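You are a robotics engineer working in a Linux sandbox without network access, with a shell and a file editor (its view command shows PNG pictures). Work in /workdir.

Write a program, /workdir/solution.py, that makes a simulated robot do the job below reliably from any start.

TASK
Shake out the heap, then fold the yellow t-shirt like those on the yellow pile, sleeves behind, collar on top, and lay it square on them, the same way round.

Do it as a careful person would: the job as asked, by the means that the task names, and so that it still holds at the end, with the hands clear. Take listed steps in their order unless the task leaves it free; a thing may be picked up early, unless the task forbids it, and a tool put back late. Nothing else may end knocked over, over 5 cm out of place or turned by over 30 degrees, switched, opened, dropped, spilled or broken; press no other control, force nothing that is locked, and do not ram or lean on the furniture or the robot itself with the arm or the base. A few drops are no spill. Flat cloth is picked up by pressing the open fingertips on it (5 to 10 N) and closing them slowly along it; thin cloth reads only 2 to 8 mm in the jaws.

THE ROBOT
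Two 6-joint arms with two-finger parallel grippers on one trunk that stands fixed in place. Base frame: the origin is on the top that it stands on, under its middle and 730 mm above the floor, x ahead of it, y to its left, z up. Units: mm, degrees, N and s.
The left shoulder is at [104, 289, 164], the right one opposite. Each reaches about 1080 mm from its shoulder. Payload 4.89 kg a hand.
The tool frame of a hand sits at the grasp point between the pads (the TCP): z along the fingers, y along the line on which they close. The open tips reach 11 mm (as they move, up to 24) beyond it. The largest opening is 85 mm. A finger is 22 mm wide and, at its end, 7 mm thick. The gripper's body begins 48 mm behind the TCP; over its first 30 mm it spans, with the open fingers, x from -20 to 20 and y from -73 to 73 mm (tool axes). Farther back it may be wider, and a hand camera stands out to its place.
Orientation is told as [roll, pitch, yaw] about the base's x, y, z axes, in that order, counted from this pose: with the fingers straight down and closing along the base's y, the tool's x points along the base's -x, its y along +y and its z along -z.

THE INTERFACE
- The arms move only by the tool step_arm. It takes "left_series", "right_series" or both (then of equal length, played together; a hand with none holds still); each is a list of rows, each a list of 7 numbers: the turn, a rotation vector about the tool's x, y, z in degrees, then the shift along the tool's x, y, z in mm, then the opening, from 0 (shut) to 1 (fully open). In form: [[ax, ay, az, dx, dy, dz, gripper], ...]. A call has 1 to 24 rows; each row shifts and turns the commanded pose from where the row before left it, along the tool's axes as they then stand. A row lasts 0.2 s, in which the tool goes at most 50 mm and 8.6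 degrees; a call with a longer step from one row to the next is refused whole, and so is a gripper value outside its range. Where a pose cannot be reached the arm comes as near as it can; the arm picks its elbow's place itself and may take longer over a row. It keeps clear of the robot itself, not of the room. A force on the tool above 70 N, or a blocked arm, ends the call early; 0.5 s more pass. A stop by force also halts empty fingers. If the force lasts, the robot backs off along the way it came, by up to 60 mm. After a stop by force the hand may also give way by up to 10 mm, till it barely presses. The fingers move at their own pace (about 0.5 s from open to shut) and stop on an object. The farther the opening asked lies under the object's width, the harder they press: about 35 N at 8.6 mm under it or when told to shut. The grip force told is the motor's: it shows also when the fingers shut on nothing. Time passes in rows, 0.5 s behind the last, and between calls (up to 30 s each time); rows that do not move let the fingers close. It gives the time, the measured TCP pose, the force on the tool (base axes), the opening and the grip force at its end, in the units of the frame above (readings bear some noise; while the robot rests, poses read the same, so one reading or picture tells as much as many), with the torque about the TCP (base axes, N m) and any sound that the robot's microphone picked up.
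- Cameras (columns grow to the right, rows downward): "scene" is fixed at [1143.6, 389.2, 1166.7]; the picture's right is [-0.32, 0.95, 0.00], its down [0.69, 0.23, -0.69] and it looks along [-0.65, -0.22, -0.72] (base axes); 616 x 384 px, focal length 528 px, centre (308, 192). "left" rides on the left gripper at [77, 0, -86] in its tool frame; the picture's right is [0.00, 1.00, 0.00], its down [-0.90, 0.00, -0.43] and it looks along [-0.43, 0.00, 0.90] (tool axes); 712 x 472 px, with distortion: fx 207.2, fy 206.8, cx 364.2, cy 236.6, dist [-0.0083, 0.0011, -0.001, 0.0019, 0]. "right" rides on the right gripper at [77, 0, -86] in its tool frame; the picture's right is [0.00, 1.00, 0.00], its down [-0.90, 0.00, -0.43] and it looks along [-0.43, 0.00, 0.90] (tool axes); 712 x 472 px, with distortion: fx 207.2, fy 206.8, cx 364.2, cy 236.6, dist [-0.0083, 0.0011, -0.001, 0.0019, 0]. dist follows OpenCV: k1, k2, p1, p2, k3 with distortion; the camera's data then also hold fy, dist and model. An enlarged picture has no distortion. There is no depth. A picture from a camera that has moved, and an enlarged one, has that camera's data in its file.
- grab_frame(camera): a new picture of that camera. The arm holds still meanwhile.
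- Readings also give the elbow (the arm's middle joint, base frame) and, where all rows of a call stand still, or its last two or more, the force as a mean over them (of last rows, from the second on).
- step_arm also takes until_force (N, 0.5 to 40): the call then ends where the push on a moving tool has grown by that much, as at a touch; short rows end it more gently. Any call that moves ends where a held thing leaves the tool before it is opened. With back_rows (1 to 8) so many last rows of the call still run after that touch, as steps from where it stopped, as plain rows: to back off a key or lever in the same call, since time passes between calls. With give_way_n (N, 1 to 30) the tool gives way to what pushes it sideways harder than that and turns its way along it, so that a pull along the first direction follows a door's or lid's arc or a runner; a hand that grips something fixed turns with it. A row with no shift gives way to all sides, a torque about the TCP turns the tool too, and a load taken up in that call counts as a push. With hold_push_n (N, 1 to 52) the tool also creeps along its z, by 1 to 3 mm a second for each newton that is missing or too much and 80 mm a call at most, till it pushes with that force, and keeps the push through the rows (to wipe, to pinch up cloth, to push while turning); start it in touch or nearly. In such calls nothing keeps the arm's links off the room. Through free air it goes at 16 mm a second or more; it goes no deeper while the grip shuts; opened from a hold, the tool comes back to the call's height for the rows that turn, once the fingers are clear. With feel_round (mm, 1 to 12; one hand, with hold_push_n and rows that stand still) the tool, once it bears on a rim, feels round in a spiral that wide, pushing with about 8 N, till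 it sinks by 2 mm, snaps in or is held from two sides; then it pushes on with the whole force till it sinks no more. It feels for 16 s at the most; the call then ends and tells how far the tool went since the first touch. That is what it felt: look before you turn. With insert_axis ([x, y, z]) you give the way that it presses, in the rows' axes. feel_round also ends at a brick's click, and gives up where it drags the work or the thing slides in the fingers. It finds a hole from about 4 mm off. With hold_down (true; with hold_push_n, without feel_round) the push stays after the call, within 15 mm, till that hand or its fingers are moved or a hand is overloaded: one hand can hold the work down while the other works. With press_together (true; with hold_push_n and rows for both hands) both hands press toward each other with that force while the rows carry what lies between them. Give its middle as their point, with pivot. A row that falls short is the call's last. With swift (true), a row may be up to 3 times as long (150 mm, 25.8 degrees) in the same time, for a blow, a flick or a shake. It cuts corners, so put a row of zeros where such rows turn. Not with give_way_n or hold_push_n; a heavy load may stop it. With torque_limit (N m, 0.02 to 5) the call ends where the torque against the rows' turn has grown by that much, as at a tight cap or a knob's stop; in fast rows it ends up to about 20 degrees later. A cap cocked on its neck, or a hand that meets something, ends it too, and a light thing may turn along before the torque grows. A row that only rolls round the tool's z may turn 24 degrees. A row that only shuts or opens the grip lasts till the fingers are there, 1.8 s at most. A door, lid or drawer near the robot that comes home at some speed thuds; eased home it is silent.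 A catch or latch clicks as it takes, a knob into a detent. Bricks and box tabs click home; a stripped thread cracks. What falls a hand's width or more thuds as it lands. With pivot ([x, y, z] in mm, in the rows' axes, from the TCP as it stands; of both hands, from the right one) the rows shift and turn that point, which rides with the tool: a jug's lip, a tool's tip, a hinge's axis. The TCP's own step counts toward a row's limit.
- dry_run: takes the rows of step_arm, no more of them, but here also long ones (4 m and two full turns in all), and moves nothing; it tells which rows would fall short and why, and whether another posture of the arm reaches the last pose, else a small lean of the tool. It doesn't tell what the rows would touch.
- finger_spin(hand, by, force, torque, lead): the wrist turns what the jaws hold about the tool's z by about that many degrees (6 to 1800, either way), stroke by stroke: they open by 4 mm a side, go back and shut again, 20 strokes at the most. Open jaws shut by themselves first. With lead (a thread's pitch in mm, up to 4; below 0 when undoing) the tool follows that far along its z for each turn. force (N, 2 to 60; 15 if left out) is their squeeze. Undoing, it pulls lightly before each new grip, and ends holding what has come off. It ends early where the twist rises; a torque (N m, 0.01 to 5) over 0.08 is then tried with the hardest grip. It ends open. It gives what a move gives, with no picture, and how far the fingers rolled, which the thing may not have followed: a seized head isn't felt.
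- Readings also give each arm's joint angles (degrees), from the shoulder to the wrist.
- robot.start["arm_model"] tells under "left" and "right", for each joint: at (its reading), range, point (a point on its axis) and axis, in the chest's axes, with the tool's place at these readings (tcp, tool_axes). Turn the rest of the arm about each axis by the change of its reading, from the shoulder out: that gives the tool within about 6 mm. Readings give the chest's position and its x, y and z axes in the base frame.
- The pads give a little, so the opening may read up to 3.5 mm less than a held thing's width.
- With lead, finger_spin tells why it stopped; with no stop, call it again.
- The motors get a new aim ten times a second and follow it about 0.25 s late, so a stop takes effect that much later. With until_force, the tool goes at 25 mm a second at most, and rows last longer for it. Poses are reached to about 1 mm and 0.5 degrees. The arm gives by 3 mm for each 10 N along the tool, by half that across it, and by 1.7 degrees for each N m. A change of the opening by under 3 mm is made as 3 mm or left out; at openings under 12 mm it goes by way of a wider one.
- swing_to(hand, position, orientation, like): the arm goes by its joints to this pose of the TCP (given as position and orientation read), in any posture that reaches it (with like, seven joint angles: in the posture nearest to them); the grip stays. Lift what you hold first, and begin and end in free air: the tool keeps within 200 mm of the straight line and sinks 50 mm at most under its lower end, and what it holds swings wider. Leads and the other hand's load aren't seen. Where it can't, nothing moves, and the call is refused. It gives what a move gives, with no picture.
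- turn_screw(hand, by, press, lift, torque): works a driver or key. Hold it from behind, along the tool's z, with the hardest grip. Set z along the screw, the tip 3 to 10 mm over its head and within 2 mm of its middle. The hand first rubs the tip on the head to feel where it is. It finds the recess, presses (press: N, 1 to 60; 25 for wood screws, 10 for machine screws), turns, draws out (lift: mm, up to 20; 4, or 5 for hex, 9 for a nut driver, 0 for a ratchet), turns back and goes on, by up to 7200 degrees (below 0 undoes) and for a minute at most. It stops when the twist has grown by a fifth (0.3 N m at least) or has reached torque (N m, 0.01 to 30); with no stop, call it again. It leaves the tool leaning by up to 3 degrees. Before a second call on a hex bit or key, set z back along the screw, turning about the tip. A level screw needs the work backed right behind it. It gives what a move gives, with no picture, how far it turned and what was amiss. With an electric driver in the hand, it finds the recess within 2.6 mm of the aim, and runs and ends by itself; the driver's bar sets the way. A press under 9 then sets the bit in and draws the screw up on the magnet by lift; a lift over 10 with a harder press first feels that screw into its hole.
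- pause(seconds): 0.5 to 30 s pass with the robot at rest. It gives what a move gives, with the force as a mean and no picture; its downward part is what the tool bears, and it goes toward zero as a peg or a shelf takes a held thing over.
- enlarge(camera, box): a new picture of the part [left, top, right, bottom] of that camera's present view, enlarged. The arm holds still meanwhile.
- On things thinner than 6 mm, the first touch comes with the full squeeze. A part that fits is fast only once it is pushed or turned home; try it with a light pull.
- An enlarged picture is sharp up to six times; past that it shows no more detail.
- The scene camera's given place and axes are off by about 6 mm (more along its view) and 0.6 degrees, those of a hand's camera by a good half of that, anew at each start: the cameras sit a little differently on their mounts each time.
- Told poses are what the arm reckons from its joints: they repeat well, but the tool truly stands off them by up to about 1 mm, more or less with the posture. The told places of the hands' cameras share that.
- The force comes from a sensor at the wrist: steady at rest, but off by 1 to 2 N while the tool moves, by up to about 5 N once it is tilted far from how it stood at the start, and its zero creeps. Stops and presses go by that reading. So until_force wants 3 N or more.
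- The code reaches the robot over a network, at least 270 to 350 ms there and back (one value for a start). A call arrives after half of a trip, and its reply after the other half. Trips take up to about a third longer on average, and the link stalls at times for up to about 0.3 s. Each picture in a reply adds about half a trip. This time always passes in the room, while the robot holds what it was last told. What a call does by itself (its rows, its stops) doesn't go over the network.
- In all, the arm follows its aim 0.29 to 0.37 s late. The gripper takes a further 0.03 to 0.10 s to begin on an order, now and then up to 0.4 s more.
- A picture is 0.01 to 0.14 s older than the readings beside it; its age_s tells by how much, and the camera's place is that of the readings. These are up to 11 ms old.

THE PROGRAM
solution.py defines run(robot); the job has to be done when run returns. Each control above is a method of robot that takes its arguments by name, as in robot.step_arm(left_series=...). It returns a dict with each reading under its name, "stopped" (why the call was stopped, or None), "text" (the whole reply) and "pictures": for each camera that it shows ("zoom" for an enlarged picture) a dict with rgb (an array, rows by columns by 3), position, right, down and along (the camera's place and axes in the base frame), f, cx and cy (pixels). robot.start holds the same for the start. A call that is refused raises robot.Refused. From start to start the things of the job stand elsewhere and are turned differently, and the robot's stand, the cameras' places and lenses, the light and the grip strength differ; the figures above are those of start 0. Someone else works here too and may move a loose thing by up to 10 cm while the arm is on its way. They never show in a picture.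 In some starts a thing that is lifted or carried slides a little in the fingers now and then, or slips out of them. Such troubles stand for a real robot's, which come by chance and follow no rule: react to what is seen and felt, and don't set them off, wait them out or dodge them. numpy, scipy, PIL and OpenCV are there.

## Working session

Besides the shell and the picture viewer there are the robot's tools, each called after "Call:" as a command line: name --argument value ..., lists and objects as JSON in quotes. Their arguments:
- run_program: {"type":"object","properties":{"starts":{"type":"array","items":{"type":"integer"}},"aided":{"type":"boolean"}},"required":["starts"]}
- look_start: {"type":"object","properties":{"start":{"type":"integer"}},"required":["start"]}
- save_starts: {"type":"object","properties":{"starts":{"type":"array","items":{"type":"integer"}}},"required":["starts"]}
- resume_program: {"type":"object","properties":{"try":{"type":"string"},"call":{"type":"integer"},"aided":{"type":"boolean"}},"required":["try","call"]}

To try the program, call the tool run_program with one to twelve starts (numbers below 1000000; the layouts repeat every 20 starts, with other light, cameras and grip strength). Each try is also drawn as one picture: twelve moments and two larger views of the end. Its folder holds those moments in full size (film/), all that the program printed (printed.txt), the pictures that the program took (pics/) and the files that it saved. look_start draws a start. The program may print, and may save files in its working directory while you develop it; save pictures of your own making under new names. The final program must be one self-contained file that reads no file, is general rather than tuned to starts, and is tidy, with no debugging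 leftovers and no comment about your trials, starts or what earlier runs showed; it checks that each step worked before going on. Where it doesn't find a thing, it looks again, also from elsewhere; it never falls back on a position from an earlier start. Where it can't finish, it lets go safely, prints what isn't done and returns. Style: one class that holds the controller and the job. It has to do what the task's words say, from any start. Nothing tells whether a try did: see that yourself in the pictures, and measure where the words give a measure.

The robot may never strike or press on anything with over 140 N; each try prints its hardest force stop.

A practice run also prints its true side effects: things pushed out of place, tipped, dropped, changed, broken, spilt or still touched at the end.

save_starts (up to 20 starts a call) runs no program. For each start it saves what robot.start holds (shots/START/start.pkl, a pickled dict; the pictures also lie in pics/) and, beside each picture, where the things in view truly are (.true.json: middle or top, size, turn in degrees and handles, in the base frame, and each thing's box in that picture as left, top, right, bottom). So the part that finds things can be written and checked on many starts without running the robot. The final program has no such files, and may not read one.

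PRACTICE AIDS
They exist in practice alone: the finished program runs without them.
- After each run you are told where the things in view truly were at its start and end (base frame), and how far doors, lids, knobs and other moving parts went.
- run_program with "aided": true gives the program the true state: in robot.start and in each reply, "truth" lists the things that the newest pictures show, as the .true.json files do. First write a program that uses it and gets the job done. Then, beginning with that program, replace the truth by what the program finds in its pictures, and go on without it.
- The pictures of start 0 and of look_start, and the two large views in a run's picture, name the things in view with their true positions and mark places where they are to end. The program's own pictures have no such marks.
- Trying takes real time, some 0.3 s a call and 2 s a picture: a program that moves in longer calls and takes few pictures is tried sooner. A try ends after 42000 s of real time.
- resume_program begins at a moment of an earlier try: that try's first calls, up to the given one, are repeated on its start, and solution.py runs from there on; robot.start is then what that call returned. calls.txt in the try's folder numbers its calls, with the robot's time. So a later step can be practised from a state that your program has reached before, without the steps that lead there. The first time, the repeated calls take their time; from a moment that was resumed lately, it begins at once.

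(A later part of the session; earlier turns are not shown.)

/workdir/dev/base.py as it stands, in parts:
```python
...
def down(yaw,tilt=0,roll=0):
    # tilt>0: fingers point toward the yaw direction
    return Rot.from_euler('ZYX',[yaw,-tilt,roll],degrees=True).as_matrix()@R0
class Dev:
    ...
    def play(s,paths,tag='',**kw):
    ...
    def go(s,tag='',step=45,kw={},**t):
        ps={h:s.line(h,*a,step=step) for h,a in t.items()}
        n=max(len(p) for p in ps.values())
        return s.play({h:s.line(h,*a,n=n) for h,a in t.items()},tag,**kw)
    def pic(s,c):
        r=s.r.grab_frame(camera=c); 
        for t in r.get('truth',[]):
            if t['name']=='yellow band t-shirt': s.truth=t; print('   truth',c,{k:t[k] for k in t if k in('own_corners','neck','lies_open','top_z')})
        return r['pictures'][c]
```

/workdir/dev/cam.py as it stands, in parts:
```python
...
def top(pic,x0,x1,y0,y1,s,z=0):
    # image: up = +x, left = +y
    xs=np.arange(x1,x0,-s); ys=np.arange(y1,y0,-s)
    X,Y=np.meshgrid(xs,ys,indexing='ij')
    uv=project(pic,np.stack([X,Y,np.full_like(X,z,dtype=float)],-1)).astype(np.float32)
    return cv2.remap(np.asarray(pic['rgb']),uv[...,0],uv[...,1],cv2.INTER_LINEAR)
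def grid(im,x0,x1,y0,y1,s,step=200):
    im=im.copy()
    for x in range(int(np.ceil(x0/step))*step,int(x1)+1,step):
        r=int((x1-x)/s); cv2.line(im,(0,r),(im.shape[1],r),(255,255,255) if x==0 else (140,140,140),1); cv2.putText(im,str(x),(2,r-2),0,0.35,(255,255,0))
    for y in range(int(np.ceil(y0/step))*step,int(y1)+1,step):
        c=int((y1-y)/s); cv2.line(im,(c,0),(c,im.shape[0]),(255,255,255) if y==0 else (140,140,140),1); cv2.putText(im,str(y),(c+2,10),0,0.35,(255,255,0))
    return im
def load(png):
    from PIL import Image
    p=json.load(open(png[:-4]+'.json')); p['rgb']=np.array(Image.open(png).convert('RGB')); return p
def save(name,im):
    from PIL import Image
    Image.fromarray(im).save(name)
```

View /workdir/pics/a.png

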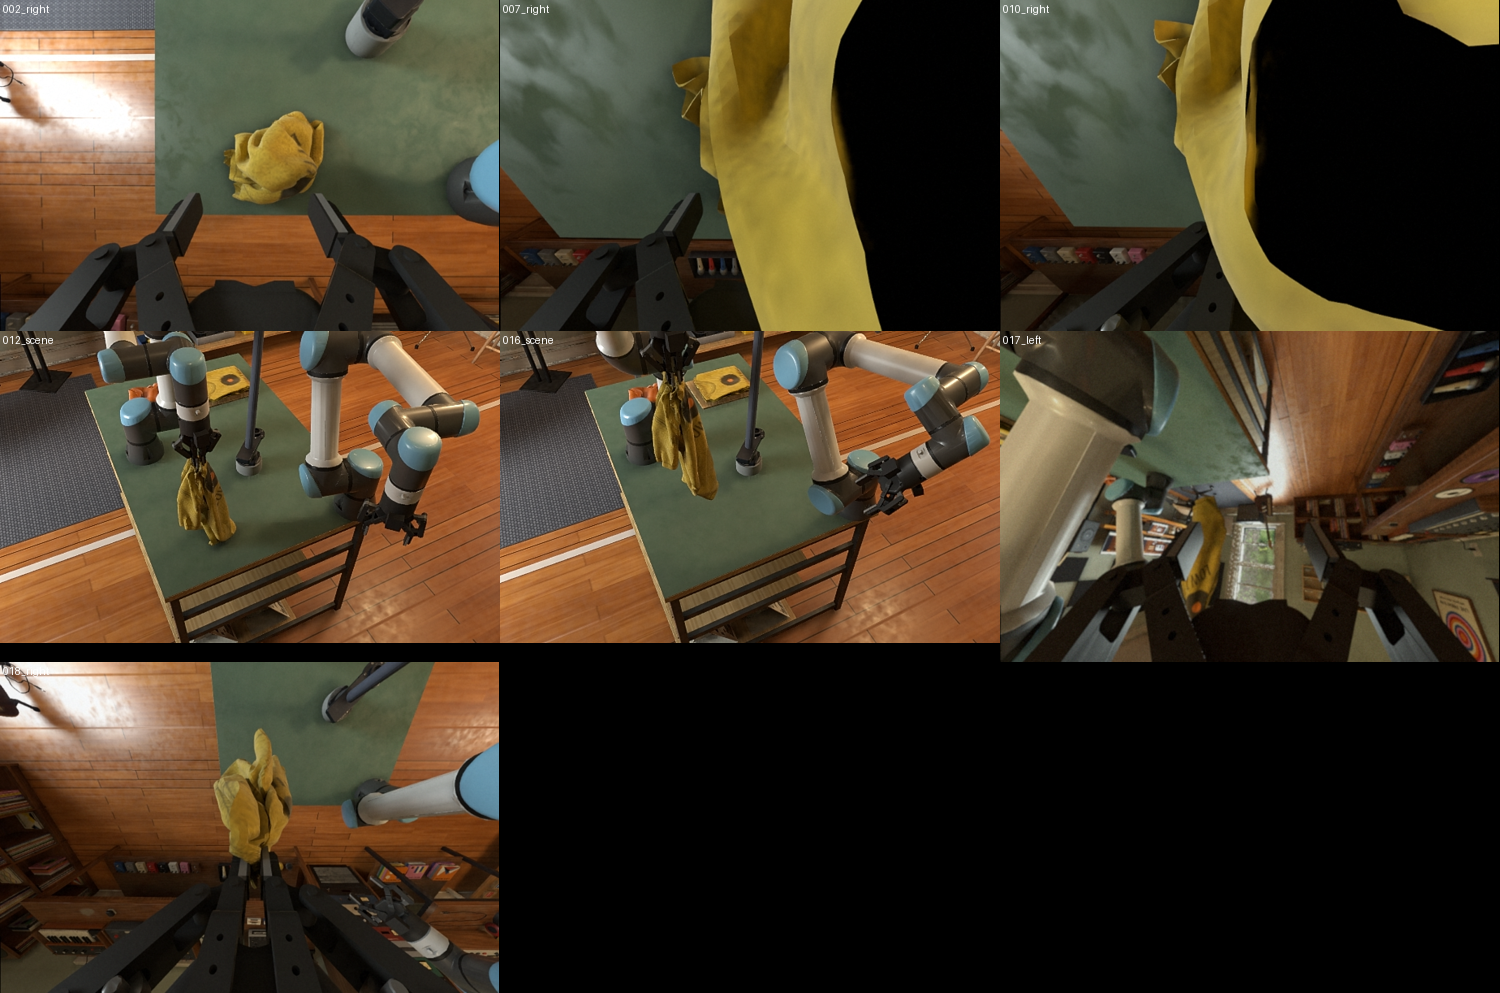

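```bash
cd /workdir; cat > solution.py <<'E'
import sys; sys.path.insert(0,'/workdir/dev')
from base import *
def run(robot):
    d=Dev(robot)
    print('wall',time.time())
    d.go('up',left=([380,250,500],down(-30,-25)),right=([380,-250,500],down(30,-25)))
    d.pic('right'); d.pic('left')
    paths={'left':[],'right':[]}
    for a in np.arange(50,141,7.5):
        rad=np.interp(a,[40,75,125,165],[380,260,260,420])
        for h,sg in(('right',1),('left',-1)):
            paths[h].append((np.array([60+rad*np.cos(np.radians(a)),sg*(-420+rad*np.sin(np.radians(a))),520]),down(sg*(a-10),-15),1.0))
    d.play(paths,'arc'); d.pic('right'); d.pic('left')
    print('wall',time.time())
E
```

```text
(no output)
```

Call:
run_program --starts '[1,2,3,4,5,7,9,10,12,14,17,18]'

```text
start 1: the program ran to its end; ended at 9 s after 6 calls; force stops 0; side effects: none; picture: runs/006_start1/film.png
truly, at the start (base frame, mm): yellow band t-shirt middle [352.0, 51.0, 35.0], its own corners (two of the hem, then the upper outer ends) [[293.0, -4.0, 2.0], [332.0, 63.0, 1.0], [434.0, -5.0, 1.0], [257.0, 57.0, 3.0]], the middle of its top edge [453.0, 82.0, 2.0], 17% lying open
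truly, at the end (base frame, mm): yellow band t-shirt middle [352.0, 51.0, 35.0], its own corners (two of the hem, then the upper outer ends) [[293.0, -4.0, 2.0], [332.0, 63.0, 1.0], [434.0, -5.0, 1.0], [257.0, 57.0, 3.0]], the middle of its top edge [453.0, 82.0, 2.0], 17% lying open
wall 1798639872.071127
[4s] t=2.5 up stop=None
     left [379.8, 249.9, 500.2] [0.2, 25.1, -30.2] F [-1.5, 0.9, 2.1] gap 85.2 0.2 [11.8, 0.1, 0.0, 64.1, 40.3, 97.8, -16.8]
     right [380.2, -250.3, 500.2] [0.1, 24.9, 29.9] F [-0.8, 1.3, 1.0] gap 85.2 0.1 [11.5, 0.0, 0.0, 64.1, 40.4, 97.5, -16.8]
[14s] t=8.0 arc stop=None
     left [-184.9, 214.9, 519.9] [0.0, 14.9, -130.0] F [0.3, 0.1, 0.0] gap 85.2 0.1 [117.8, -10.7, 0.0, 70.5, 45.2, 93.1, -11.8]
     right [-185.0, -214.4, 520.2] [0.1, 15.1, 129.8] F [-0.4, -0.1, -0.7] gap 85.2 0.2 [117.7, -10.5, 0.0, 70.3, 44.9, 93.1, -11.7]
wall 1798639890.4074318

start 2: the program ran to its end; ended at 9 s after 6 calls; force stops 0; side effects: none; picture: runs/006_start2/film.png
truly, at the start (base frame, mm): yellow band t-shirt middle [348.0, 211.0, 35.0], its own corners (two of the hem, then the upper outer ends) [[291.0, 154.0, 2.0], [329.0, 223.0, 1.0], [432.0, 156.0, 1.0], [254.0, 215.0, 3.0]], the middle of its top edge [449.0, 244.0, 2.0], 17% lying open
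truly, at the end (base frame, mm): yellow band t-shirt middle [348.0, 211.0, 35.0], its own corners (two of the hem, then the upper outer ends) [[291.0, 154.0, 2.0], [329.0, 223.0, 1.0], [432.0, 156.0, 1.0], [254.0, 215.0, 3.0]], the middle of its top edge [449.0, 244.0, 2.0], 17% lying open
wall 1798639841.4946196
[4s] t=2.7 up stop=None
     left [379.2, 250.1, 500.2] [0.5, 24.7, -29.9] F [0.4, -0.4, 0.5] gap 85.2 0.1 [11.8, -0.2, 0.0, 64.4, 40.6, 98.0, -16.5]
     right [380.3, -250.7, 499.7] [-0.1, 24.9, 29.9] F [0.3, -0.3, -0.1] gap 85.2 0.0 [11.6, 0.0, 0.0, 64.2, 40.5, 97.7, -16.8]
[17s] t=8.1 arc stop=None
     left [-185.3, 215.0, 519.3] [0.1, 15.1, -129.8] F [0.4, 0.4, -1.2] gap 85.2 0.1 [117.9, -10.6, 0.0, 70.5, 45.1, 93.1, -11.5]
     right [-184.8, -215.9, 520.0] [0.0, 15.0, 129.7] F [0.1, 0.3, 0.3] gap 85.2 0.1 [117.8, -10.7, 0.0, 70.4, 45.0, 93.1, -11.6]
wall 1798639862.8643456

start 3: the program ran to its end; ended at 10 s after 6 calls; force stops 0; side effects: none; picture: runs/006_start3/film.png
truly, at the start (base frame, mm): yellow band t-shirt middle [386.0, 165.0, 35.0], its own corners (two of the hem, then the upper outer ends) [[318.0, 121.0, 2.0], [369.0, 181.0, 1.0], [457.0, 94.0, 1.0], [294.0, 189.0, 3.0]], the middle of its top edge [492.0, 176.0, 2.0], 17% lying open
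truly, at the end (base frame, mm): yellow band t-shirt middle [386.0, 165.0, 35.0], its own corners (two of the hem, then the upper outer ends) [[318.0, 121.0, 2.0], [369.0, 181.0, 1.0], [457.0, 94.0, 1.0], [294.0, 189.0, 3.0]], the middle of its top edge [492.0, 176.0, 2.0], 17% lying open
wall 1798639838.6451156
[4s] t=3.1 up stop=None
     left [379.6, 249.7, 500.1] [0.4, 25.1, -29.8] F [0.3, 0.9, 0.2] gap 85.2 0.0 [11.9, 0.1, 0.0, 64.1, 40.3, 97.8, -16.3]
     right [380.1, -250.2, 500.2] [0.2, 24.8, 29.9] F [0.6, -0.5, 1.0] gap 85.2 0.1 [11.5, 0.0, 0.0, 64.2, 40.4, 97.4, -16.8]
[19s] t=8.6 arc stop=None
     left [-185.3, 213.7, 519.3] [0.1, 14.9, -129.9] F [1.0, 0.3, -0.3] gap 85.2 0.1 [117.8, -10.6, 0.0, 70.5, 45.3, 93.2, -11.6]
     right [-185.3, -214.5, 520.4] [0.0, 15.2, 130.2] F [-0.9, 0.6, -0.7] gap 85.2 0.2 [117.9, -10.4, 0.0, 70.2, 44.9, 93.2, -11.8]
wall 1798639861.2506802

start 4: the program ran to its end; ended at 9 s after 6 calls; force stops 0; side effects: none; picture: runs/006_start4/film.png
truly, at the start (base frame, mm): yellow band t-shirt middle [248.0, 34.0, 35.0], its own corners (two of the hem, then the upper outer ends) [[197.0, -28.0, 2.0], [227.0, 44.0, 1.0], [337.0, -12.0, 1.0], [153.0, 28.0, 3.0]], the middle of its top edge [345.0, 77.0, 2.0], 17% lying open
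truly, at the end (base frame, mm): yellow band t-shirt middle [248.0, 34.0, 35.0], its own corners (two of the hem, then the upper outer ends) [[197.0, -28.0, 2.0], [227.0, 44.0, 1.0], [337.0, -12.0, 1.0], [153.0, 28.0, 3.0]], the middle of its top edge [345.0, 77.0, 2.0], 17% lying open
wall 1798639872.044893
[4s] t=2.4 up stop=None
     left [380.0, 250.2, 499.1] [0.5, 25.0, -29.9] F [-0.5, 1.0, 1.3] gap 85.0 0.1 [11.9, -0.1, 0.0, 64.4, 40.6, 98.0, -16.5]
     right [380.3, -250.6, 500.2] [-0.3, 24.7, 29.9] F [0.4, -0.8, -1.0] gap 85.0 0.1 [11.7, -0.1, 0.0, 64.2, 40.6, 97.8, -16.6]
[14s] t=7.8 arc stop=None
     left [-185.2, 214.5, 518.8] [0.0, 15.3, -130.0] F [-0.8, 1.2, -1.3] gap 85.0 0.1 [117.8, -10.5, 0.0, 70.4, 45.0, 93.2, -11.8]
     right [-185.1, -215.7, 519.9] [0.0, 15.2, 130.2] F [0.8, 1.2, -0.7] gap 85.0 0.0 [118.0, -10.6, 0.0, 70.3, 44.9, 93.1, -11.8]
wall 1798639891.9818573

start 5: the program ran to its end; ended at 10 s after 6 calls; force stops 0; side effects: none; picture: runs/006_start5/film.png
truly, at the start (base frame, mm): yellow band t-shirt middle [279.0, 225.0, 35.0], its own corners (two of the hem, then the upper outer ends) [[232.0, 159.0, 2.0], [257.0, 233.0, 1.0], [371.0, 186.0, 1.0], [185.0, 213.0, 3.0]], the middle of its top edge [373.0, 275.0, 2.0], 17% lying open
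truly, at the end (base frame, mm): yellow band t-shirt middle [279.0, 225.0, 35.0], its own corners (two of the hem, then the upper outer ends) [[232.0, 159.0, 2.0], [257.0, 233.0, 1.0], [371.0, 186.0, 1.0], [185.0, 213.0, 3.0]], the middle of its top edge [373.0, 275.0, 2.0], 17% lying open
wall 1798639841.293259
[5s] t=2.8 up stop=None
     left [380.4, 250.3, 499.5] [0.3, 24.9, -29.9] F [0.0, 0.3, -1.2] gap 85.1 0.0 [11.8, 0.0, 0.0, 64.2, 40.5, 97.9, -16.6]
     right [379.8, -250.3, 499.9] [0.1, 24.6, 30.2] F [-0.4, -0.1, -0.4] gap 85.1 0.1 [11.5, -0.2, 0.0, 64.4, 40.6, 97.5, -17.0]
[19s] t=8.4 arc stop=None
     left [-185.2, 214.7, 519.0] [0.3, 15.3, -129.9] F [0.3, 0.3, -1.0] gap 85.1 0.1 [118.0, -10.5, 0.0, 70.5, 45.0, 93.4, -11.4]
     right [-185.3, -214.9, 520.4] [-0.2, 15.0, 129.8] F [0.3, 0.2, 1.0] gap 85.1 0.0 [118.0, -10.6, 0.0, 70.3, 45.1, 93.2, -11.5]
wall 1798639864.3370328

start 7: the program ran to its end; ended at 9 s after 6 calls; force stops 0; side effects: none; picture: runs/006_start7/film.png
truly, at the start (base frame, mm): yellow band t-shirt middle [180.0, -155.0, 35.0], its own corners (two of the hem, then the upper outer ends) [[110.0, -115.0, 2.0], [186.0, -133.0, 1.0], [150.0, -251.0, 1.0], [159.0, -63.0, 3.0]], the middle of its top edge [239.0, -244.0, 2.0], 17% lying open
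truly, at the end (base frame, mm): yellow band t-shirt middle [180.0, -155.0, 35.0], its own corners (two of the hem, then the upper outer ends) [[110.0, -115.0, 2.0], [186.0, -133.0, 1.0], [150.0, -251.0, 1.0], [159.0, -63.0, 3.0]], the middle of its top edge [239.0, -244.0, 2.0], 17% lying open
wall 1798639841.9440749
[5s] t=2.8 up stop=None
     left [379.9, 249.9, 499.3] [-0.5, 24.7, -30.2] F [-0.1, -0.6, -2.5] gap 85.2 0.0 [11.4, -0.1, 0.0, 64.3, 40.6, 97.3, -17.1]
     right [380.0, -250.3, 500.5] [-0.3, 24.7, 30.0] F [0.8, -0.3, 1.0] gap 85.2 0.1 [11.7, -0.2, 0.0, 64.3, 40.6, 97.8, -16.7]
[17s] t=8.2 arc stop=None
     left [-184.7, 213.9, 519.5] [0.1, 15.1, -129.9] F [1.6, -0.4, 0.6] gap 85.2 0.0 [117.8, -10.6, 0.0, 70.4, 45.1, 93.2, -11.7]
     right [-184.9, -214.2, 520.2] [0.1, 15.1, 129.8] F [-0.7, 0.2, 0.4] gap 85.2 0.0 [117.7, -10.5, 0.0, 70.3, 45.0, 93.0, -11.7]
wall 1798639863.783347

start 9: the program ran to its end; ended at 9 s after 6 calls; force stops 0; side effects: none; picture: runs/006_start9/film.png
truly, at the start (base frame, mm): yellow band t-shirt middle [213.0, -245.0, 35.0], its own corners (two of the hem, then the upper outer ends) [[151.0, -192.0, 2.0], [223.0, -224.0, 1.0], [166.0, -333.0, 1.0], [209.0, -150.0, 3.0]], the middle of its top edge [254.0, -343.0, 2.0], 17% lying open
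truly, at the end (base frame, mm): yellow band t-shirt middle [213.0, -245.0, 35.0], its own corners (two of the hem, then the upper outer ends) [[151.0, -192.0, 2.0], [223.0, -224.0, 1.0], [166.0, -333.0, 1.0], [209.0, -150.0, 3.0]], the middle of its top edge [254.0, -343.0, 2.0], 17% lying open
wall 1798639873.8340087
[4s] t=2.8 up stop=None
     left [379.7, 249.8, 500.5] [-0.1, 24.9, -30.0] F [0.7, -0.3, 0.7] gap 85.2 0.0 [11.6, 0.0, 0.0, 64.0, 40.3, 97.5, -16.7]
     right [380.2, -249.9, 499.6] [0.0, 24.7, 30.0] F [0.1, -0.1, -0.8] gap 85.2 0.0 [11.6, -0.2, 0.0, 64.4, 40.7, 97.6, -16.8]
[14s] t=8.1 arc stop=None
     left [-185.4, 214.6, 519.6] [0.1, 15.2, -129.9] F [-0.2, 0.0, -0.3] gap 85.2 0.1 [117.9, -10.5, 0.0, 70.3, 45.0, 93.2, -11.6]
     right [-185.3, -215.5, 519.5] [-0.4, 15.2, 130.0] F [0.3, 0.1, 0.3] gap 85.2 0.1 [118.2, -10.5, 0.0, 70.4, 45.0, 93.5, -11.4]
wall 1798639893.5882301

start 10: the program ran to its end; ended at 9 s after 6 calls; force stops 0; side effects: none; picture: runs/006_start10/film.png
truly, at the start (base frame, mm): yellow band t-shirt middle [225.0, 145.0, 35.0], its own corners (two of the hem, then the upper outer ends) [[185.0, 75.0, 2.0], [203.0, 151.0, 1.0], [321.0, 116.0, 1.0], [133.0, 124.0, 3.0]], the middle of its top edge [314.0, 205.0, 2.0], 17% lying open
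truly, at the end (base frame, mm): yellow band t-shirt middle [225.0, 145.0, 35.0], its own corners (two of the hem, then the upper outer ends) [[185.0, 75.0, 2.0], [203.0, 151.0, 1.0], [321.0, 116.0, 1.0], [133.0, 124.0, 3.0]], the middle of its top edge [314.0, 205.0, 2.0], 17% lying open
wall 1798639875.5169652
[4s] t=2.4 up stop=None
     left [380.5, 249.7, 499.5] [0.1, 24.7, -30.0] F [0.1, 0.1, -0.2] gap 85.3 0.1 [11.7, -0.1, 0.0, 64.3, 40.7, 97.7, -16.7]
     right [380.3, -250.2, 499.7] [0.2, 24.9, 30.0] F [-0.2, 0.8, 0.9] gap 85.3 0.1 [11.5, 0.0, 0.0, 64.2, 40.4, 97.5, -16.8]
[15s] t=8.0 arc stop=None
     left [-185.2, 214.1, 520.0] [0.0, 14.9, -129.9] F [-0.9, 0.2, 1.3] gap 85.3 0.0 [117.8, -10.6, 0.0, 70.4, 45.2, 93.1, -11.7]
     right [-185.6, -215.3, 519.5] [0.0, 15.1, 130.2] F [0.7, 0.1, 0.5] gap 85.3 0.1 [118.0, -10.6, 0.0, 70.4, 45.0, 93.2, -11.8]
wall 1798639894.2718062

start 12: the program ran to its end; ended at 9 s after 6 calls; force stops 0; side effects: none; picture: runs/006_start12/film.png
truly, at the start (base frame, mm): yellow band t-shirt middle [337.0, 233.0, 35.0], its own corners (two of the hem, then the upper outer ends) [[293.0, 165.0, 2.0], [315.0, 240.0, 1.0], [431.0, 198.0, 1.0], [244.0, 216.0, 3.0]], the middle of its top edge [428.0, 287.0, 2.0], 17% lying open
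truly, at the end (base frame, mm): yellow band t-shirt middle [337.0, 233.0, 35.0], its own corners (two of the hem, then the upper outer ends) [[293.0, 165.0, 2.0], [315.0, 240.0, 1.0], [431.0, 198.0, 1.0], [244.0, 216.0, 3.0]], the middle of its top edge [428.0, 287.0, 2.0], 17% lying open
wall 1798639836.965191
[4s] t=2.9 up stop=None
     left [380.1, 249.8, 499.9] [0.2, 24.9, -29.9] F [-1.1, 0.3, -0.8] gap 85.3 0.0 [11.8, 0.0, 0.0, 64.1, 40.4, 97.7, -16.6]
     right [379.9, -250.3, 499.9] [0.3, 24.5, 30.0] F [-1.4, 0.4, -0.8] gap 85.3 0.2 [11.4, -0.2, 0.0, 64.4, 40.7, 97.3, -17.0]
[16s] t=8.2 arc stop=None
     left [-184.9, 214.5, 519.5] [0.2, 15.1, -129.9] F [-0.5, 0.2, 1.0] gap 85.3 0.1 [117.9, -10.6, 0.0, 70.4, 45.1, 93.3, -11.6]
     right [-185.5, -215.2, 519.7] [-0.3, 15.0, 129.8] F [-0.3, -0.1, -0.6] gap 85.3 0.1 [118.1, -10.6, 0.0, 70.4, 45.2, 93.3, -11.3]
wall 1798639856.596395

start 14: the program ran to its end; ended at 9 s after 6 calls; force stops 0; side effects: none; picture: runs/006_start14/film.png
truly, at the start (base frame, mm): yellow band t-shirt middle [219.0, 64.0, 35.0], its own corners (two of the hem, then the upper outer ends) [[176.0, -5.0, 2.0], [197.0, 71.0, 1.0], [313.0, 30.0, 1.0], [126.0, 46.0, 3.0]], the middle of its top edge [309.0, 119.0, 2.0], 17% lying open
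truly, at the end (base frame, mm): yellow band t-shirt middle [219.0, 64.0, 35.0], its own corners (two of the hem, then the upper outer ends) [[176.0, -5.0, 2.0], [197.0, 71.0, 1.0], [313.0, 30.0, 1.0], [126.0, 46.0, 3.0]], the middle of its top edge [309.0, 119.0, 2.0], 17% lying open
wall 1798639874.6877909
[4s] t=2.4 up stop=None
     left [380.3, 250.0, 500.0] [0.1, 24.8, -30.0] F [-0.4, 0.5, 0.0] gap 85.1 0.0 [11.6, 0.0, 0.0, 64.1, 40.5, 97.6, -16.7]
     right [379.9, -250.6, 499.6] [-0.1, 24.7, 30.0] F [0.6, 1.1, -1.1] gap 85.1 0.0 [11.6, -0.2, 0.0, 64.4, 40.7, 97.7, -16.8]
[15s] t=8.1 arc stop=None
     left [-184.5, 215.0, 519.9] [0.0, 15.0, -129.8] F [0.3, 0.2, -0.1] gap 85.1 0.1 [117.8, -10.7, 0.0, 70.4, 45.1, 93.1, -11.6]
     right [-185.0, -214.3, 519.9] [0.0, 15.1, 129.9] F [0.3, 1.4, 0.0] gap 85.1 0.0 [117.7, -10.5, 0.0, 70.3, 45.0, 93.1, -11.7]
wall 1798639894.1635413

start 17: the program ran to its end; ended at 9 s after 6 calls; force stops 0; side effects: none; picture: runs/006_start17/film.png
truly, at the start (base frame, mm): yellow band t-shirt middle [302.0, 49.0, 35.0], its own corners (two of the hem, then the upper outer ends) [[250.0, -13.0, 2.0], [281.0, 59.0, 1.0], [391.0, 4.0, 1.0], [207.0, 44.0, 3.0]], the middle of its top edge [399.0, 93.0, 2.0], 17% lying open
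truly, at the end (base frame, mm): yellow band t-shirt middle [302.0, 49.0, 35.0], its own corners (two of the hem, then the upper outer ends) [[250.0, -13.0, 2.0], [281.0, 59.0, 1.0], [391.0, 4.0, 1.0], [207.0, 44.0, 3.0]], the middle of its top edge [399.0, 93.0, 2.0], 17% lying open
wall 1798639841.7590988
[4s] t=2.5 up stop=None
     left [379.7, 250.0, 500.3] [0.1, 24.9, -30.1] F [-0.2, 0.0, 0.4] gap 85.1 0.0 [11.7, 0.0, 0.0, 64.2, 40.4, 97.7, -16.8]
     right [379.5, -250.0, 499.5] [-0.2, 24.7, 29.9] F [0.1, -0.4, -1.9] gap 85.1 0.1 [11.7, -0.2, 0.0, 64.5, 40.7, 97.6, -16.6]
[20s] t=7.9 arc stop=None
     left [-184.8, 215.2, 519.8] [0.3, 15.0, -129.9] F [0.6, -0.2, -0.1] gap 85.1 0.0 [118.0, -10.7, 0.0, 70.5, 45.2, 93.3, -11.5]
     right [-185.1, -214.9, 519.5] [-0.1, 14.8, 129.8] F [0.5, 0.7, -0.6] gap 85.1 0.2 [117.9, -10.7, 0.0, 70.5, 45.3, 93.1, -11.5]
wall 1798639865.31068

start 18: the program ran to its end; ended at 9 s after 6 calls; force stops 0; side effects: none; picture: runs/006_start18/film.png
truly, at the start (base frame, mm): yellow band t-shirt middle [295.0, 164.0, 35.0], its own corners (two of the hem, then the upper outer ends) [[257.0, 93.0, 2.0], [272.0, 170.0, 1.0], [391.0, 137.0, 1.0], [203.0, 141.0, 3.0]], the middle of its top edge [382.0, 226.0, 2.0], 17% lying open
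truly, at the end (base frame, mm): yellow band t-shirt middle [295.0, 164.0, 35.0], its own corners (two of the hem, then the upper outer ends) [[257.0, 93.0, 2.0], [272.0, 170.0, 1.0], [391.0, 137.0, 1.0], [203.0, 141.0, 3.0]], the middle of its top edge [382.0, 226.0, 2.0], 17% lying open
wall 1798639876.6863127
[4s] t=2.5 up stop=None
     left [380.0, 250.2, 499.8] [0.6, 24.8, -29.9] F [-1.0, 0.7, 1.6] gap 85.3 0.0 [11.9, -0.1, 0.0, 64.4, 40.7, 98.0, -16.5]
     right [379.9, -250.2, 499.8] [0.3, 24.7, 30.0] F [-0.6, -0.5, 0.4] gap 85.3 0.1 [11.4, -0.1, 0.0, 64.3, 40.5, 97.3, -17.0]
[17s] t=8.2 arc stop=None
     left [-185.6, 215.4, 519.5] [-0.1, 15.0, -130.0] F [-0.6, -0.8, -0.1] gap 85.3 0.0 [117.9, -10.6, 0.0, 70.5, 45.1, 93.1, -11.7]
     right [-184.9, -214.4, 519.7] [-0.1, 14.9, 129.8] F [0.6, 1.1, 0.0] gap 85.3 0.0 [117.8, -10.7, 0.0, 70.5, 45.3, 93.1, -11.6]
wall 1798639896.8547852
```

```bash
cd /workdir; grep wall runs/*/printed.txt
```

```text
runs/006_start1/printed.txt:wall 1798639872.071127
runs/006_start1/printed.txt:wall 1798639890.4074318
runs/006_start10/printed.txt:wall 1798639875.5169652
runs/006_start10/printed.txt:wall 1798639894.2718062
runs/006_start12/printed.txt:wall 1798639836.965191
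runs/006_start12/printed.txt:wall 1798639856.596395
runs/006_start14/printed.txt:wall 1798639874.6877909
runs/006_start14/printed.txt:wall 1798639894.1635413
runs/006_start17/printed.txt:wall 1798639841.7590988
runs/006_start17/printed.txt:wall 1798639865.31068
runs/006_start18/printed.txt:wall 1798639876.6863127
runs/006_start18/printed.txt:wall 1798639896.8547852
runs/006_start2/printed.txt:wall 1798639841.4946196
runs/006_start2/printed.txt:wall 1798639862.8643456
runs/006_start3/printed.txt:wall 1798639838.6451156
runs/006_start3/printed.txt:wall 1798639861.2506802
runs/006_start4/printed.txt:wall 1798639872.044893
runs/006_start4/printed.txt:wall 1798639891.9818573
runs/006_start5/printed.txt:wall 1798639841.293259
runs/006_start5/printed.txt:wall 1798639864.3370328
runs/006_start7/printed.txt:wall 1798639841.9440749
runs/006_start7/printed.txt:wall 1798639863.783347
runs/006_start9/printed.txt:wall 1798639873.8340087
runs/006_start9/printed.txt:wall 1798639893.5882301
```

```bash
cd /workdir; python3 -c "
import sys,glob; sys.path.insert(0,'dev')
from cam import *
ims=[]
b=(-950,750,-900,900,4.8)
for s in [1, 2, 3, 4, 5, 7, 9, 10, 12, 14, 17, 18]:
    fs=[f for f in sorted(glob.glob(f'runs/006_start{s}/pics/*.png')) if '000_' not in f]
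    T=np.stack([top(load(f),*b) for f in fs]).astype(int)
    g=(T[...,1]-T[...,0]>4)&(T[...,1]>45)&(T[...,1]-T[...,2]>4)
    y=(T[...,0]-T[...,2]>70)&(T[...,1]>0.72*T[...,0])
    sc=g*2+y*3+(T.sum(-1)>0)*0.5+T.sum(-1)/2000
    im=np.take_along_axis(T,sc.argmax(0)[None,...,None],0)[0].astype(np.uint8)
    im=grid(im,*b); cv2.putText(im,str(s),(30,40),0,1,(255,255,255),2);ims.append(im)
save('pics/a.png',np.vstack([np.hstack(ims[i:i+4]) for i in (0,4,8)]))
"
```

```text
(no output)
```

View /workdir/pics/a.png

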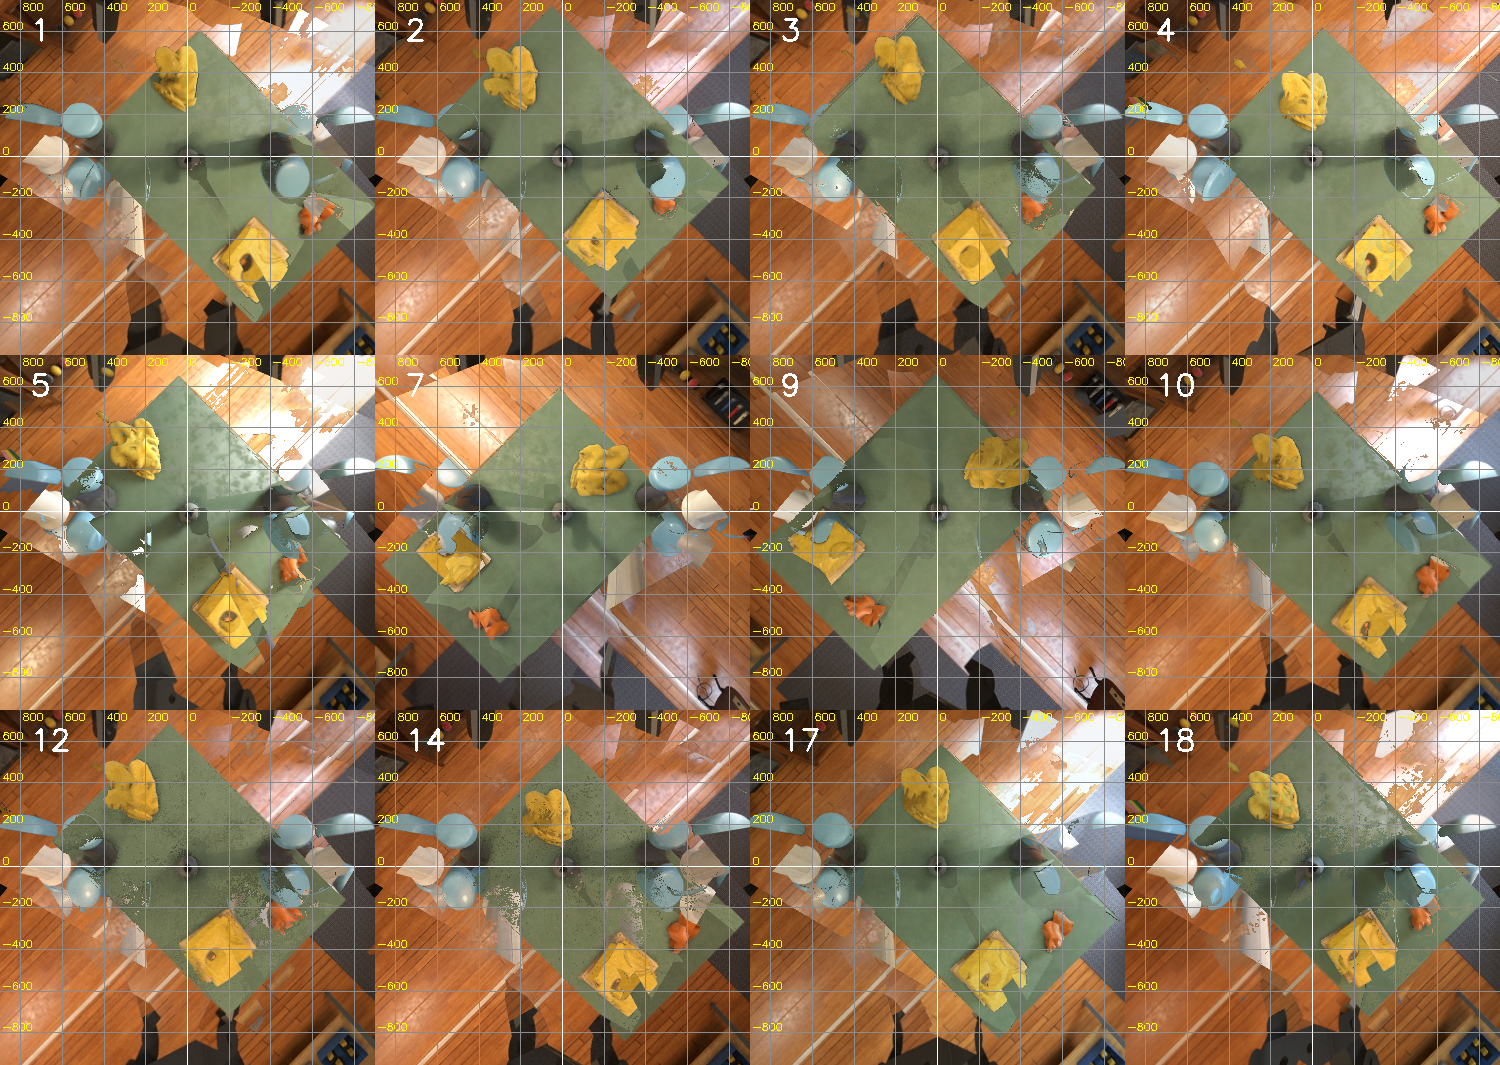

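```bash
cd /workdir; python3 -c "
import sys,glob; sys.path.insert(0,'dev')
from cam import *
# colour statistics of cloth / table / floor per camera
for s in [1, 2, 3, 4, 5, 7, 9, 10, 12, 14, 17, 18]:
    t=json.load(open(f'shots/{s}/pics/000_scene.true.json'))['things'][0]['centre']
    for f in [f for f in sorted(glob.glob(f'runs/006_start{s}/pics/*.png')) if '000_' not in f][:2]:
        p=load(f); o=[]
        for c,r in ((t,45),([170,-130 if t[1]>0 else 130,0],50),([560,300*(1 if 'left' in f else -1),0],60)):
            im=top(p,c[0]-r,c[0]+r,c[1]-r,c[1]+r,3,z=c[2]); hsv=cv2.cvtColor(im,cv2.COLOR_RGB2HSV_FULL).reshape(-1,3).astype(float); hsv[:,0]*=360/256
            o.append('H%s S%s V%s'%tuple(np.percentile(hsv[:,k],[10,50,90]).astype(int) for k in range(3)))
        print(s,f[-9:-4],' | '.join(o))
"
```

```text
1 right H[25 30 37] S[103 147 198] V[ 33  65 138] | H[70 73 74] S[74 76 78] V[ 96 100 102] | H[23 25 26] S[149 156 166] V[159 177 188]
1 _left H[36 39 40] S[168 194 212] V[ 44 128 197] | H[70 74 77] S[63 66 68] V[140 144 150] | H[23 25 26] S[166 174 184] V[165 186 212]
2 right H[35 42 43] S[ 94 177 188] V[ 36 132 173] | H[84 87 90] S[61 63 66] V[109 115 118] | H[21 23 23] S[138 152 160] V[142 158 165]
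2 _left H[39 40 40] S[174 188 193] V[137 203 219] | H[71 73 75] S[65 67 68] V[122 128 132] | H[22 23 25] S[164 176 183] V[129 152 176]
3 right H[26 35 42] S[ 98 120 189] V[ 27  33 151] | H[75 78 82] S[67 71 75] V[ 92 103 109] | H[22 23 25] S[124 143 156] V[153 166 175]
3 _left H[39 40 42] S[176 186 194] V[132 210 238] | H[73 77 80] S[66 69 72] V[120 133 140] | H[23 25 26] S[156 169 179] V[162 189 205]
4 right H[40 42 42] S[169 182 189] V[180 215 236] | H[74 77 80] S[66 69 72] V[136 140 145] | H[23 25 25] S[134 147 160] V[194 224 236]
4 _left H[37 39 42] S[169 190 207] V[ 51 125 175] | H[71 74 77] S[56 59 62] V[133 137 143] | H[23 25 26] S[164 172 184] V[161 177 197]
5 right H[37 43 46] S[160 180 199] V[133 198 227] | H[87 88 91] S[59 61 63] V[104 109 112] | H[26 26 28] S[154 161 168] V[180 209 219]
5 _left H[37 42 49] S[154 183 201] V[114 229 255] | H[88 91 92] S[51 53 56] V[159 166 172] | H[26 28 28] S[164 171 177] V[221 236 247]
7 right H[39 42 43] S[165 188 198] V[ 78 175 208] | H[80 82 84] S[67 69 71] V[127 130 134] | H[25 26 26] S[168 176 185] V[178 193 203]
7 _left H[35 37 39] S[155 187 199] V[ 76 128 155] | H[74 78 81] S[64 68 71] V[93 96 99] | H[22 22 25] S[151 159 171] V[154 172 192]
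9 right H[39 40 40] S[167 191 203] V[ 50 155 203] | H[73 77 78] S[71 75 78] V[106 110 113] | H[23 25 25] S[162 173 182] V[129 136 143]
9 _left H[39 40 42] S[165 195 209] V[ 38 102 155] | H[73 75 78] S[72 76 81] V[91 94 97] | H[22 23 25] S[143 161 175] V[ 92 106 116]
10 right H[39 43 46] S[158 181 195] V[ 97 126 141] | H[78 84 87] S[62 65 68] V[76 82 85] | H[23 25 26] S[138 147 157] V[118 132 139]
10 _left H[37 40 42] S[169 191 205] V[ 66 175 191] | H[78 81 85] S[59 62 64] V[107 115 119] | H[23 25 26] S[169 176 186] V[156 175 184]
12 right H[37 40 42] S[169 185 195] V[105 155 181] | H[75 77 80] S[64 67 70] V[ 92  99 103] | H[22 22 23] S[121 140 154] V[147 158 166]
12 _left H[37 39 40] S[178 192 197] V[141 204 219] | H[66 68 71] S[67 70 74] V[103 113 119] | H[22 23 25] S[161 173 184] V[142 164 178]
14 right H[36 39 40] S[173 190 200] V[109 140 148] | H[64 68 74] S[67 72 77] V[87 93 97] | H[21 22 23] S[132 145 157] V[141 160 170]
14 _left H[36 39 40] S[172 194 206] V[ 60 147 193] | H[63 67 71] S[67 71 75] V[106 115 121] | H[22 23 25] S[171 180 191] V[162 178 190]
17 right H[39 39 40] S[180 195 202] V[ 95 129 146] | H[81 87 90] S[61 63 66] V[100 113 117] | H[23 25 25] S[137 147 156] V[145 163 181]
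17 _left H[39 40 42] S[169 195 210] V[ 46 113 153] | H[85 90 92] S[56 59 63] V[126 138 144] | H[23 26 26] S[169 178 191] V[142 157 167]
18 right H[40 47 52] S[142 168 188] V[108 158 183] | H[101 104 106] S[51 53 55] V[109 113 116] | H[25 26 28] S[136 143 151] V[151 173 183]
18 _left H[36 39 40] S[170 193 209] V[ 80 176 204] | H[66 67 71] S[62 64 66] V[116 123 127] | H[23 23 25] S[169 179 184] V[146 164 177]
```

```bash
cd /workdir; cat > dev/core.py <<'E'
import numpy as np
import cv2
from scipy.spatial.transform import Rotation as Rot

HANDS = ("left", "right")
SIDE = {"left": 1.0, "right": -1.0}
OTHER = {"left": "right", "right": "left"}
UP = np.array([0.0, 0.0, 1.0])
TOOL_DOWN = np.diag([-1.0, 1.0, -1.0])
FULL_GAP = 85.0


def unit(v):
    v = np.asarray(v, float)
    return v / max(np.linalg.norm(v), 1e-9)


def heading(deg):
    return np.array([np.cos(np.radians(deg)), np.sin(np.radians(deg))])


def bearing(v):
    return float(np.degrees(np.arctan2(v[1], v[0])))


def wrap(deg):
    return (deg + 180.0) % 360.0 - 180.0


def across(v):
    return np.array([-v[1], v[0]])


def at(xy, z):
    return np.array([xy[0], xy[1], z], float)


def attitude(yaw, lean=(0.0, 0.0)):
    """Fingers down and turned by yaw, then leaning so that they point along `lean` (its length in degrees)."""
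    tilt = Rot.from_rotvec([lean[1], -lean[0], 0.0], degrees=True)
    return (tilt * Rot.from_euler("z", yaw, degrees=True)).as_matrix() @ TOOL_DOWN


def segment_gaps(a, b, c, d):
    """Distances between all segments a-b and all segments c-d."""
    u, v, w = (b - a)[:, None], (d - c)[None], a[:, None] - c[None]
    uu, vv, uv = (u * u).sum(-1) + 1e-9, (v * v).sum(-1) + 1e-9, (u * v).sum(-1)
    uw, vw = (u * w).sum(-1), (v * w).sum(-1)
    s = np.clip((uv * vw - vv * uw) / (uu * vv - uv * uv + 1e-6), 0, 1)
    t = np.clip((uv * s + vw) / vv, 0, 1)
    s = np.clip((uv * t - uw) / uu, 0, 1)
    return np.linalg.norm(w + s[..., None] * u - t[..., None] * v, axis=-1)


class Core:
    def __init__(self, robot):
        self.robot = robot
        self.now = robot.start
        self.base = {"left": np.array([60.0, 420.0]), "right": np.array([60.0, -420.0])}
        self.pose = {}
        self.gap = {h: (FULL_GAP if self.now[h + "_finger_gap"] > 80 else 0.0 if self.now[h + "_finger_gap"] < 20 else self.now[h + "_finger_gap"]) for h in HANDS}
        self.sync()

    def sync(self):
        for h in HANDS:
            turn = Rot.from_euler("xyz", self.now[h + "_orientation"], degrees=True).as_matrix()
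            self.pose[h] = (np.array(self.now[h + "_position"], float), turn @ TOOL_DOWN)

    # ---- arm geometry

    def arm(self, hand, p, R):
        """Joint angles, spare reach and link capsules (ends, ends, radii) of an arm at a tool pose."""
        flip = np.array([1.0, -SIDE[hand], 1.0])
        tcp, x, y, z = p * flip, R[:, 0] * flip, R[:, 1] * flip, R[:, 2] * flip
        foot = at(self.base[hand], 164.0) * flip
        wrist = tcp - 242.0 * z
        radius = np.linalg.norm((wrist - foot)[:2])
        q1 = wrap(bearing(wrist - foot) - np.degrees(np.arcsin(min(1.0, 134.0 / radius))))
        e = at(heading(q1), 0.0)
        n = at(across(e), 0.0)
        axis = unit(np.cross(z, n))
        knuckle = wrist - 100.0 * axis
        out, rise = (knuckle - foot) @ e, knuckle[2] - foot[2]
        span = np.hypot(out, rise)
        q3 = np.arccos(np.clip((span ** 2 - 425.0 ** 2 - 392.0 ** 2) / (2 * 425.0 * 392.0), -1, 1))
        q2 = np.arctan2(out, rise) - np.arctan2(392.0 * np.sin(q3), 425.0 + 392.0 * np.cos(q3))
        q4 = (np.degrees(q2 + q3 - np.arctan2(axis @ e, axis[2])) + 90.0 + 76.0) % 360.0 - 76.0
        q5 = np.degrees(np.arccos(np.clip(-z @ n, -1, 1)))
        q6 = -np.degrees(np.arctan2(np.cross(axis, -x) @ -z, axis @ -x))
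        q = np.array([q1, np.degrees(q2), np.degrees(q3), q4, q5, q6])
        elbow = foot + 425.0 * (np.sin(q2) * e + np.cos(q2) * UP)
        links = [
            (foot - 164.0 * UP, foot + 10.0 * UP, 75.0),
            (foot, foot + 150.0 * n, 62.0),
            (foot + 138.0 * n, elbow + 138.0 * n, 55.0),
            (elbow + 150.0 * n, elbow, 62.0),
            (elbow + 7.0 * n, knuckle - 127.0 * n, 45.0),
            (knuckle - 140.0 * n, knuckle, 45.0),
            (knuckle - 15.0 * axis, wrist, 45.0),
            (wrist - 15.0 * z, tcp - 110.0 * z, 45.0),
            (tcp - 65.0 * z - 50.0 * y, tcp - 65.0 * z + 50.0 * y, 25.0),
            (tcp - 95.0 * z + 40.0 * x, tcp - 95.0 * z + 80.0 * x, 22.0),
            (tcp - 50.0 * z, tcp, 20.0),
        ]
        ends = [np.array([k[i] for k in links]) * flip for i in (0, 1)]
        return q, min(815.0 - span, radius - 140.0), (ends[0], ends[1], np.array([k[2] for k in links]))

    def leeway(self, poses):
        """The least margin (mm) of these tool poses to reach, joint ranges, mast, table and the arms."""
        low, high = np.array([-170, -95, 2, -66, 15, -175]), np.array([170, 112, 164, 273, 165, 175])
        mast = (np.array([[0, 0, 0], [0, 0, 0], [-85, 10, 95.0]]), np.array([[0, 0, 1300], [0, 0, 70], [55, 10, 95.0]]), np.array([22, 50, 36.0]))
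        margins, bodies = {}, {}
        gaps = lambda A, B: segment_gaps(A[0], A[1], B[0], B[1]) - A[2][:, None] - B[2][None]
        for h in HANDS:
            q, spare, body = self.arm(h, *poses.get(h, self.pose[h]))
            bodies[h] = body
            if h in poses:
                own = gaps(body, body)
                margins[h + " reach"] = spare + 15.0
                margins[h + " joints"] = 15.0 + 3.0 * min((q - low).min(), (high - q).min())
                margins[h + " mast"] = gaps(body, mast).min()
                margins[h + " self"] = min(own[5:, :3].min(), own[7:, 3:5].min() + 10.0)
                margins[h + " table"] = (np.minimum(body[0], body[1])[:, 2] - body[2])[2:10].min() + 10.0
        margins["arms"] = gaps(bodies["left"], bodies["right"]).min()
        self.why = min(margins, key=margins.get)
        return margins[self.why]

    # ---- motion

    def run_rows(self, paths, swift=False, **options):
        """Plays (position, attitude, gap) points of one or both hands together, splitting steps that are too long."""
        count = max(len(p) for p in paths.values())
        far, turn = (145.0, 25.0) if swift else (49.0, 8.4)
        rows, here = {h: [] for h in paths}, dict(self.pose)
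        for i in range(count):
            goal = {h: p[min(i, len(p) - 1)] for h, p in paths.items()}
            spin = {h: Rot.from_matrix(here[h][1].T @ goal[h][1]).as_rotvec(degrees=True) for h in paths}
            parts = int(max(max(np.linalg.norm(goal[h][0] - here[h][0]) / far, np.linalg.norm(spin[h]) / turn) for h in paths)) + 1
            for h in paths:
                shift, R = (goal[h][0] - here[h][0]) / parts, here[h][1]
                for _ in range(parts):
                    rows[h].append([float(v) for v in (*(spin[h] / parts), *(R.T @ shift), goal[h][2] / FULL_GAP)])
                    R = R @ Rot.from_rotvec(spin[h] / parts, degrees=True).as_matrix()
                here[h] = (np.array(goal[h][0], float), goal[h][1])
        if swift:
            options["swift"] = True
        for first in range(0, len(next(iter(rows.values()))), 24):
            self.now = self.robot.step_arm(**{h + "_series": r[first:first + 24] for h, r in rows.items()}, **options)
            for h in paths:
                self.gap[h] = rows[h][first:first + 24][-1][6] * FULL_GAP
            if self.now["stopped"]:
                break
        self.pose = here
        if self.now["stopped"] or any(np.linalg.norm(here[h][0] - self.now[h + "_position"]) > 12 for h in paths):
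            self.sync()
            return False
        return True

    # ---- pictures

    @staticmethod
    def project(pic, points):
        d = np.asarray(points, float) - pic["position"]
        depth = d @ pic["along"]
        safe = np.maximum(depth, 1.0)
        x, y = d @ pic["right"] / safe, d @ pic["down"] / safe
        r = x * x + y * y
        if pic.get("dist") is not None:
            k1, k2, p1, p2, k3 = pic["dist"]
            g = 1 + r * (k1 + r * (k2 + r * k3))
            x, y = x * g + 2 * p1 * x * y + p2 * (r + 2 * x * x), y * g + p1 * (r + 2 * y * y) + 2 * p2 * x * y
        uv = np.stack([pic["f"] * x + pic["cx"], pic.get("fy", pic["f"]) * y + pic["cy"]], -1)
        uv[(depth <= 1.0) | (r > 6.0)] = -1e4
        return uv

    @staticmethod
    def yellow(rgb):
        h, s, v = cv2.split(cv2.cvtColor(rgb.astype(np.float32) / 255.0, cv2.COLOR_RGB2HSV))
        return (h > 32.5) & (h < 62) & (s > 0.47) & (v > 0.12)

    def grab(self, camera):
        self.now = self.robot.grab_frame(camera=camera)
        return self.now["pictures"][camera]

    def plan_view(self, pic, z=4.0, box=(-200, 800, -600, 600), cell=2.0):
        X, Y = np.meshgrid(np.arange(box[1], box[0], -cell), np.arange(box[3], box[2], -cell), indexing="ij")
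        uv = self.project(pic, np.stack([X, Y, np.full_like(X, z)], -1)).astype(np.float32)
        return cv2.remap(np.asarray(pic["rgb"]), uv[..., 0], uv[..., 1], cv2.INTER_LINEAR), np.stack([X, Y], -1)
E
cat > dev/t1.py <<'E'
import sys; sys.path.insert(0,'dev')
from core import *
import pickle
class R: start=pickle.load(open('shots/0/start.pkl','rb'))
c=Core(R)
def T(h,p,o,q):
    Rm=Rot.from_euler('xyz',o,degrees=True).as_matrix()@TOOL_DOWN
    print(np.round(c.arm(h,np.array(p,float),Rm)[0],1),q, round(c.leeway({h:(np.array(p,float),Rm)})),c.why)
T('left',[367.0, 433.4, 375.3], [-6.3, -42.5, -62.9],[-59.4, -27.3, 0.0, 108.0, 49.0, 59.4, -133.6])
T('right',[398.0, -37.8, 640.0], [-0.1, -0.4, 44.9],[33.3, 28.0, 0.0, 1.1, 29.5, 90.0, -11.7])
T('right',[379.1, -149.9, 519.1], [0.0, -25.1, 0.3],[28.4, -19.4, 0.0, 89.2, 92.2, 101.6, 25.9])
T('right',[-479.7, -300.4, 199.1], [-0.2, 24.9, 135.0],[150.6, 21.7, 0.0, 83.0, 80.5, 83.7, 14.2])
T('left',[379.8, 249.9, 500.2], [0.2, 25.1, -30.2],[11.8, 0.1, 0.0, 64.1, 40.3, 97.8, -16.8])
T('left',[449.9, 499.8, 350.3], [0.0, 0.0, 0.0],[-31.2, -15.9, 0.0, 103.1, 87.1, 90.0, -31.2])
T('right',[32.0, -161.9, 518.9], [-0.1, -0.2, 56.2],[65.2, -28.2, 0.0, 83.7, 55.7, 90.1, 9.0])
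import time; t=time.time()
for i in range(100): c.leeway(c.pose)
print((time.time()-t)/100)
E
python3 dev/t1.py
```

```text
[ -59.3  -27.3  108.    49.1  120.6 -133.6] [-59.4, -27.3, 0.0, 108.0, 49.0, 59.4, -133.6] 76 left self
[ 33.3  27.1   3.   30.5  90.  -11.6] [33.3, 28.0, 0.0, 1.1, 29.5, 90.0, -11.7] 13 right reach
[ 28.4 -19.5  89.3  92.2  78.5  25.8] [28.4, -19.4, 0.0, 89.2, 92.2, 101.6, 25.9] 80 right self
[150.6  21.7  83.   80.6  96.3  14.2] [150.6, 21.7, 0.0, 83.0, 80.5, 83.7, 14.2] 73 right joints
[ 11.8   0.1  64.   40.2  82.1 -16.7] [11.8, 0.1, 0.0, 64.1, 40.3, 97.8, -16.8] 81 left self
[-31.2 -15.9 103.1  87.1  90.  -31.2] [-31.2, -15.9, 0.0, 103.1, 87.1, 90.0, -31.2] 82 left self
[ 65.3 -28.2  83.7  55.7  89.9   9.1] [65.2, -28.2, 0.0, 83.7, 55.7, 90.1, 9.0] 82 right self
0.000563042163848877
```

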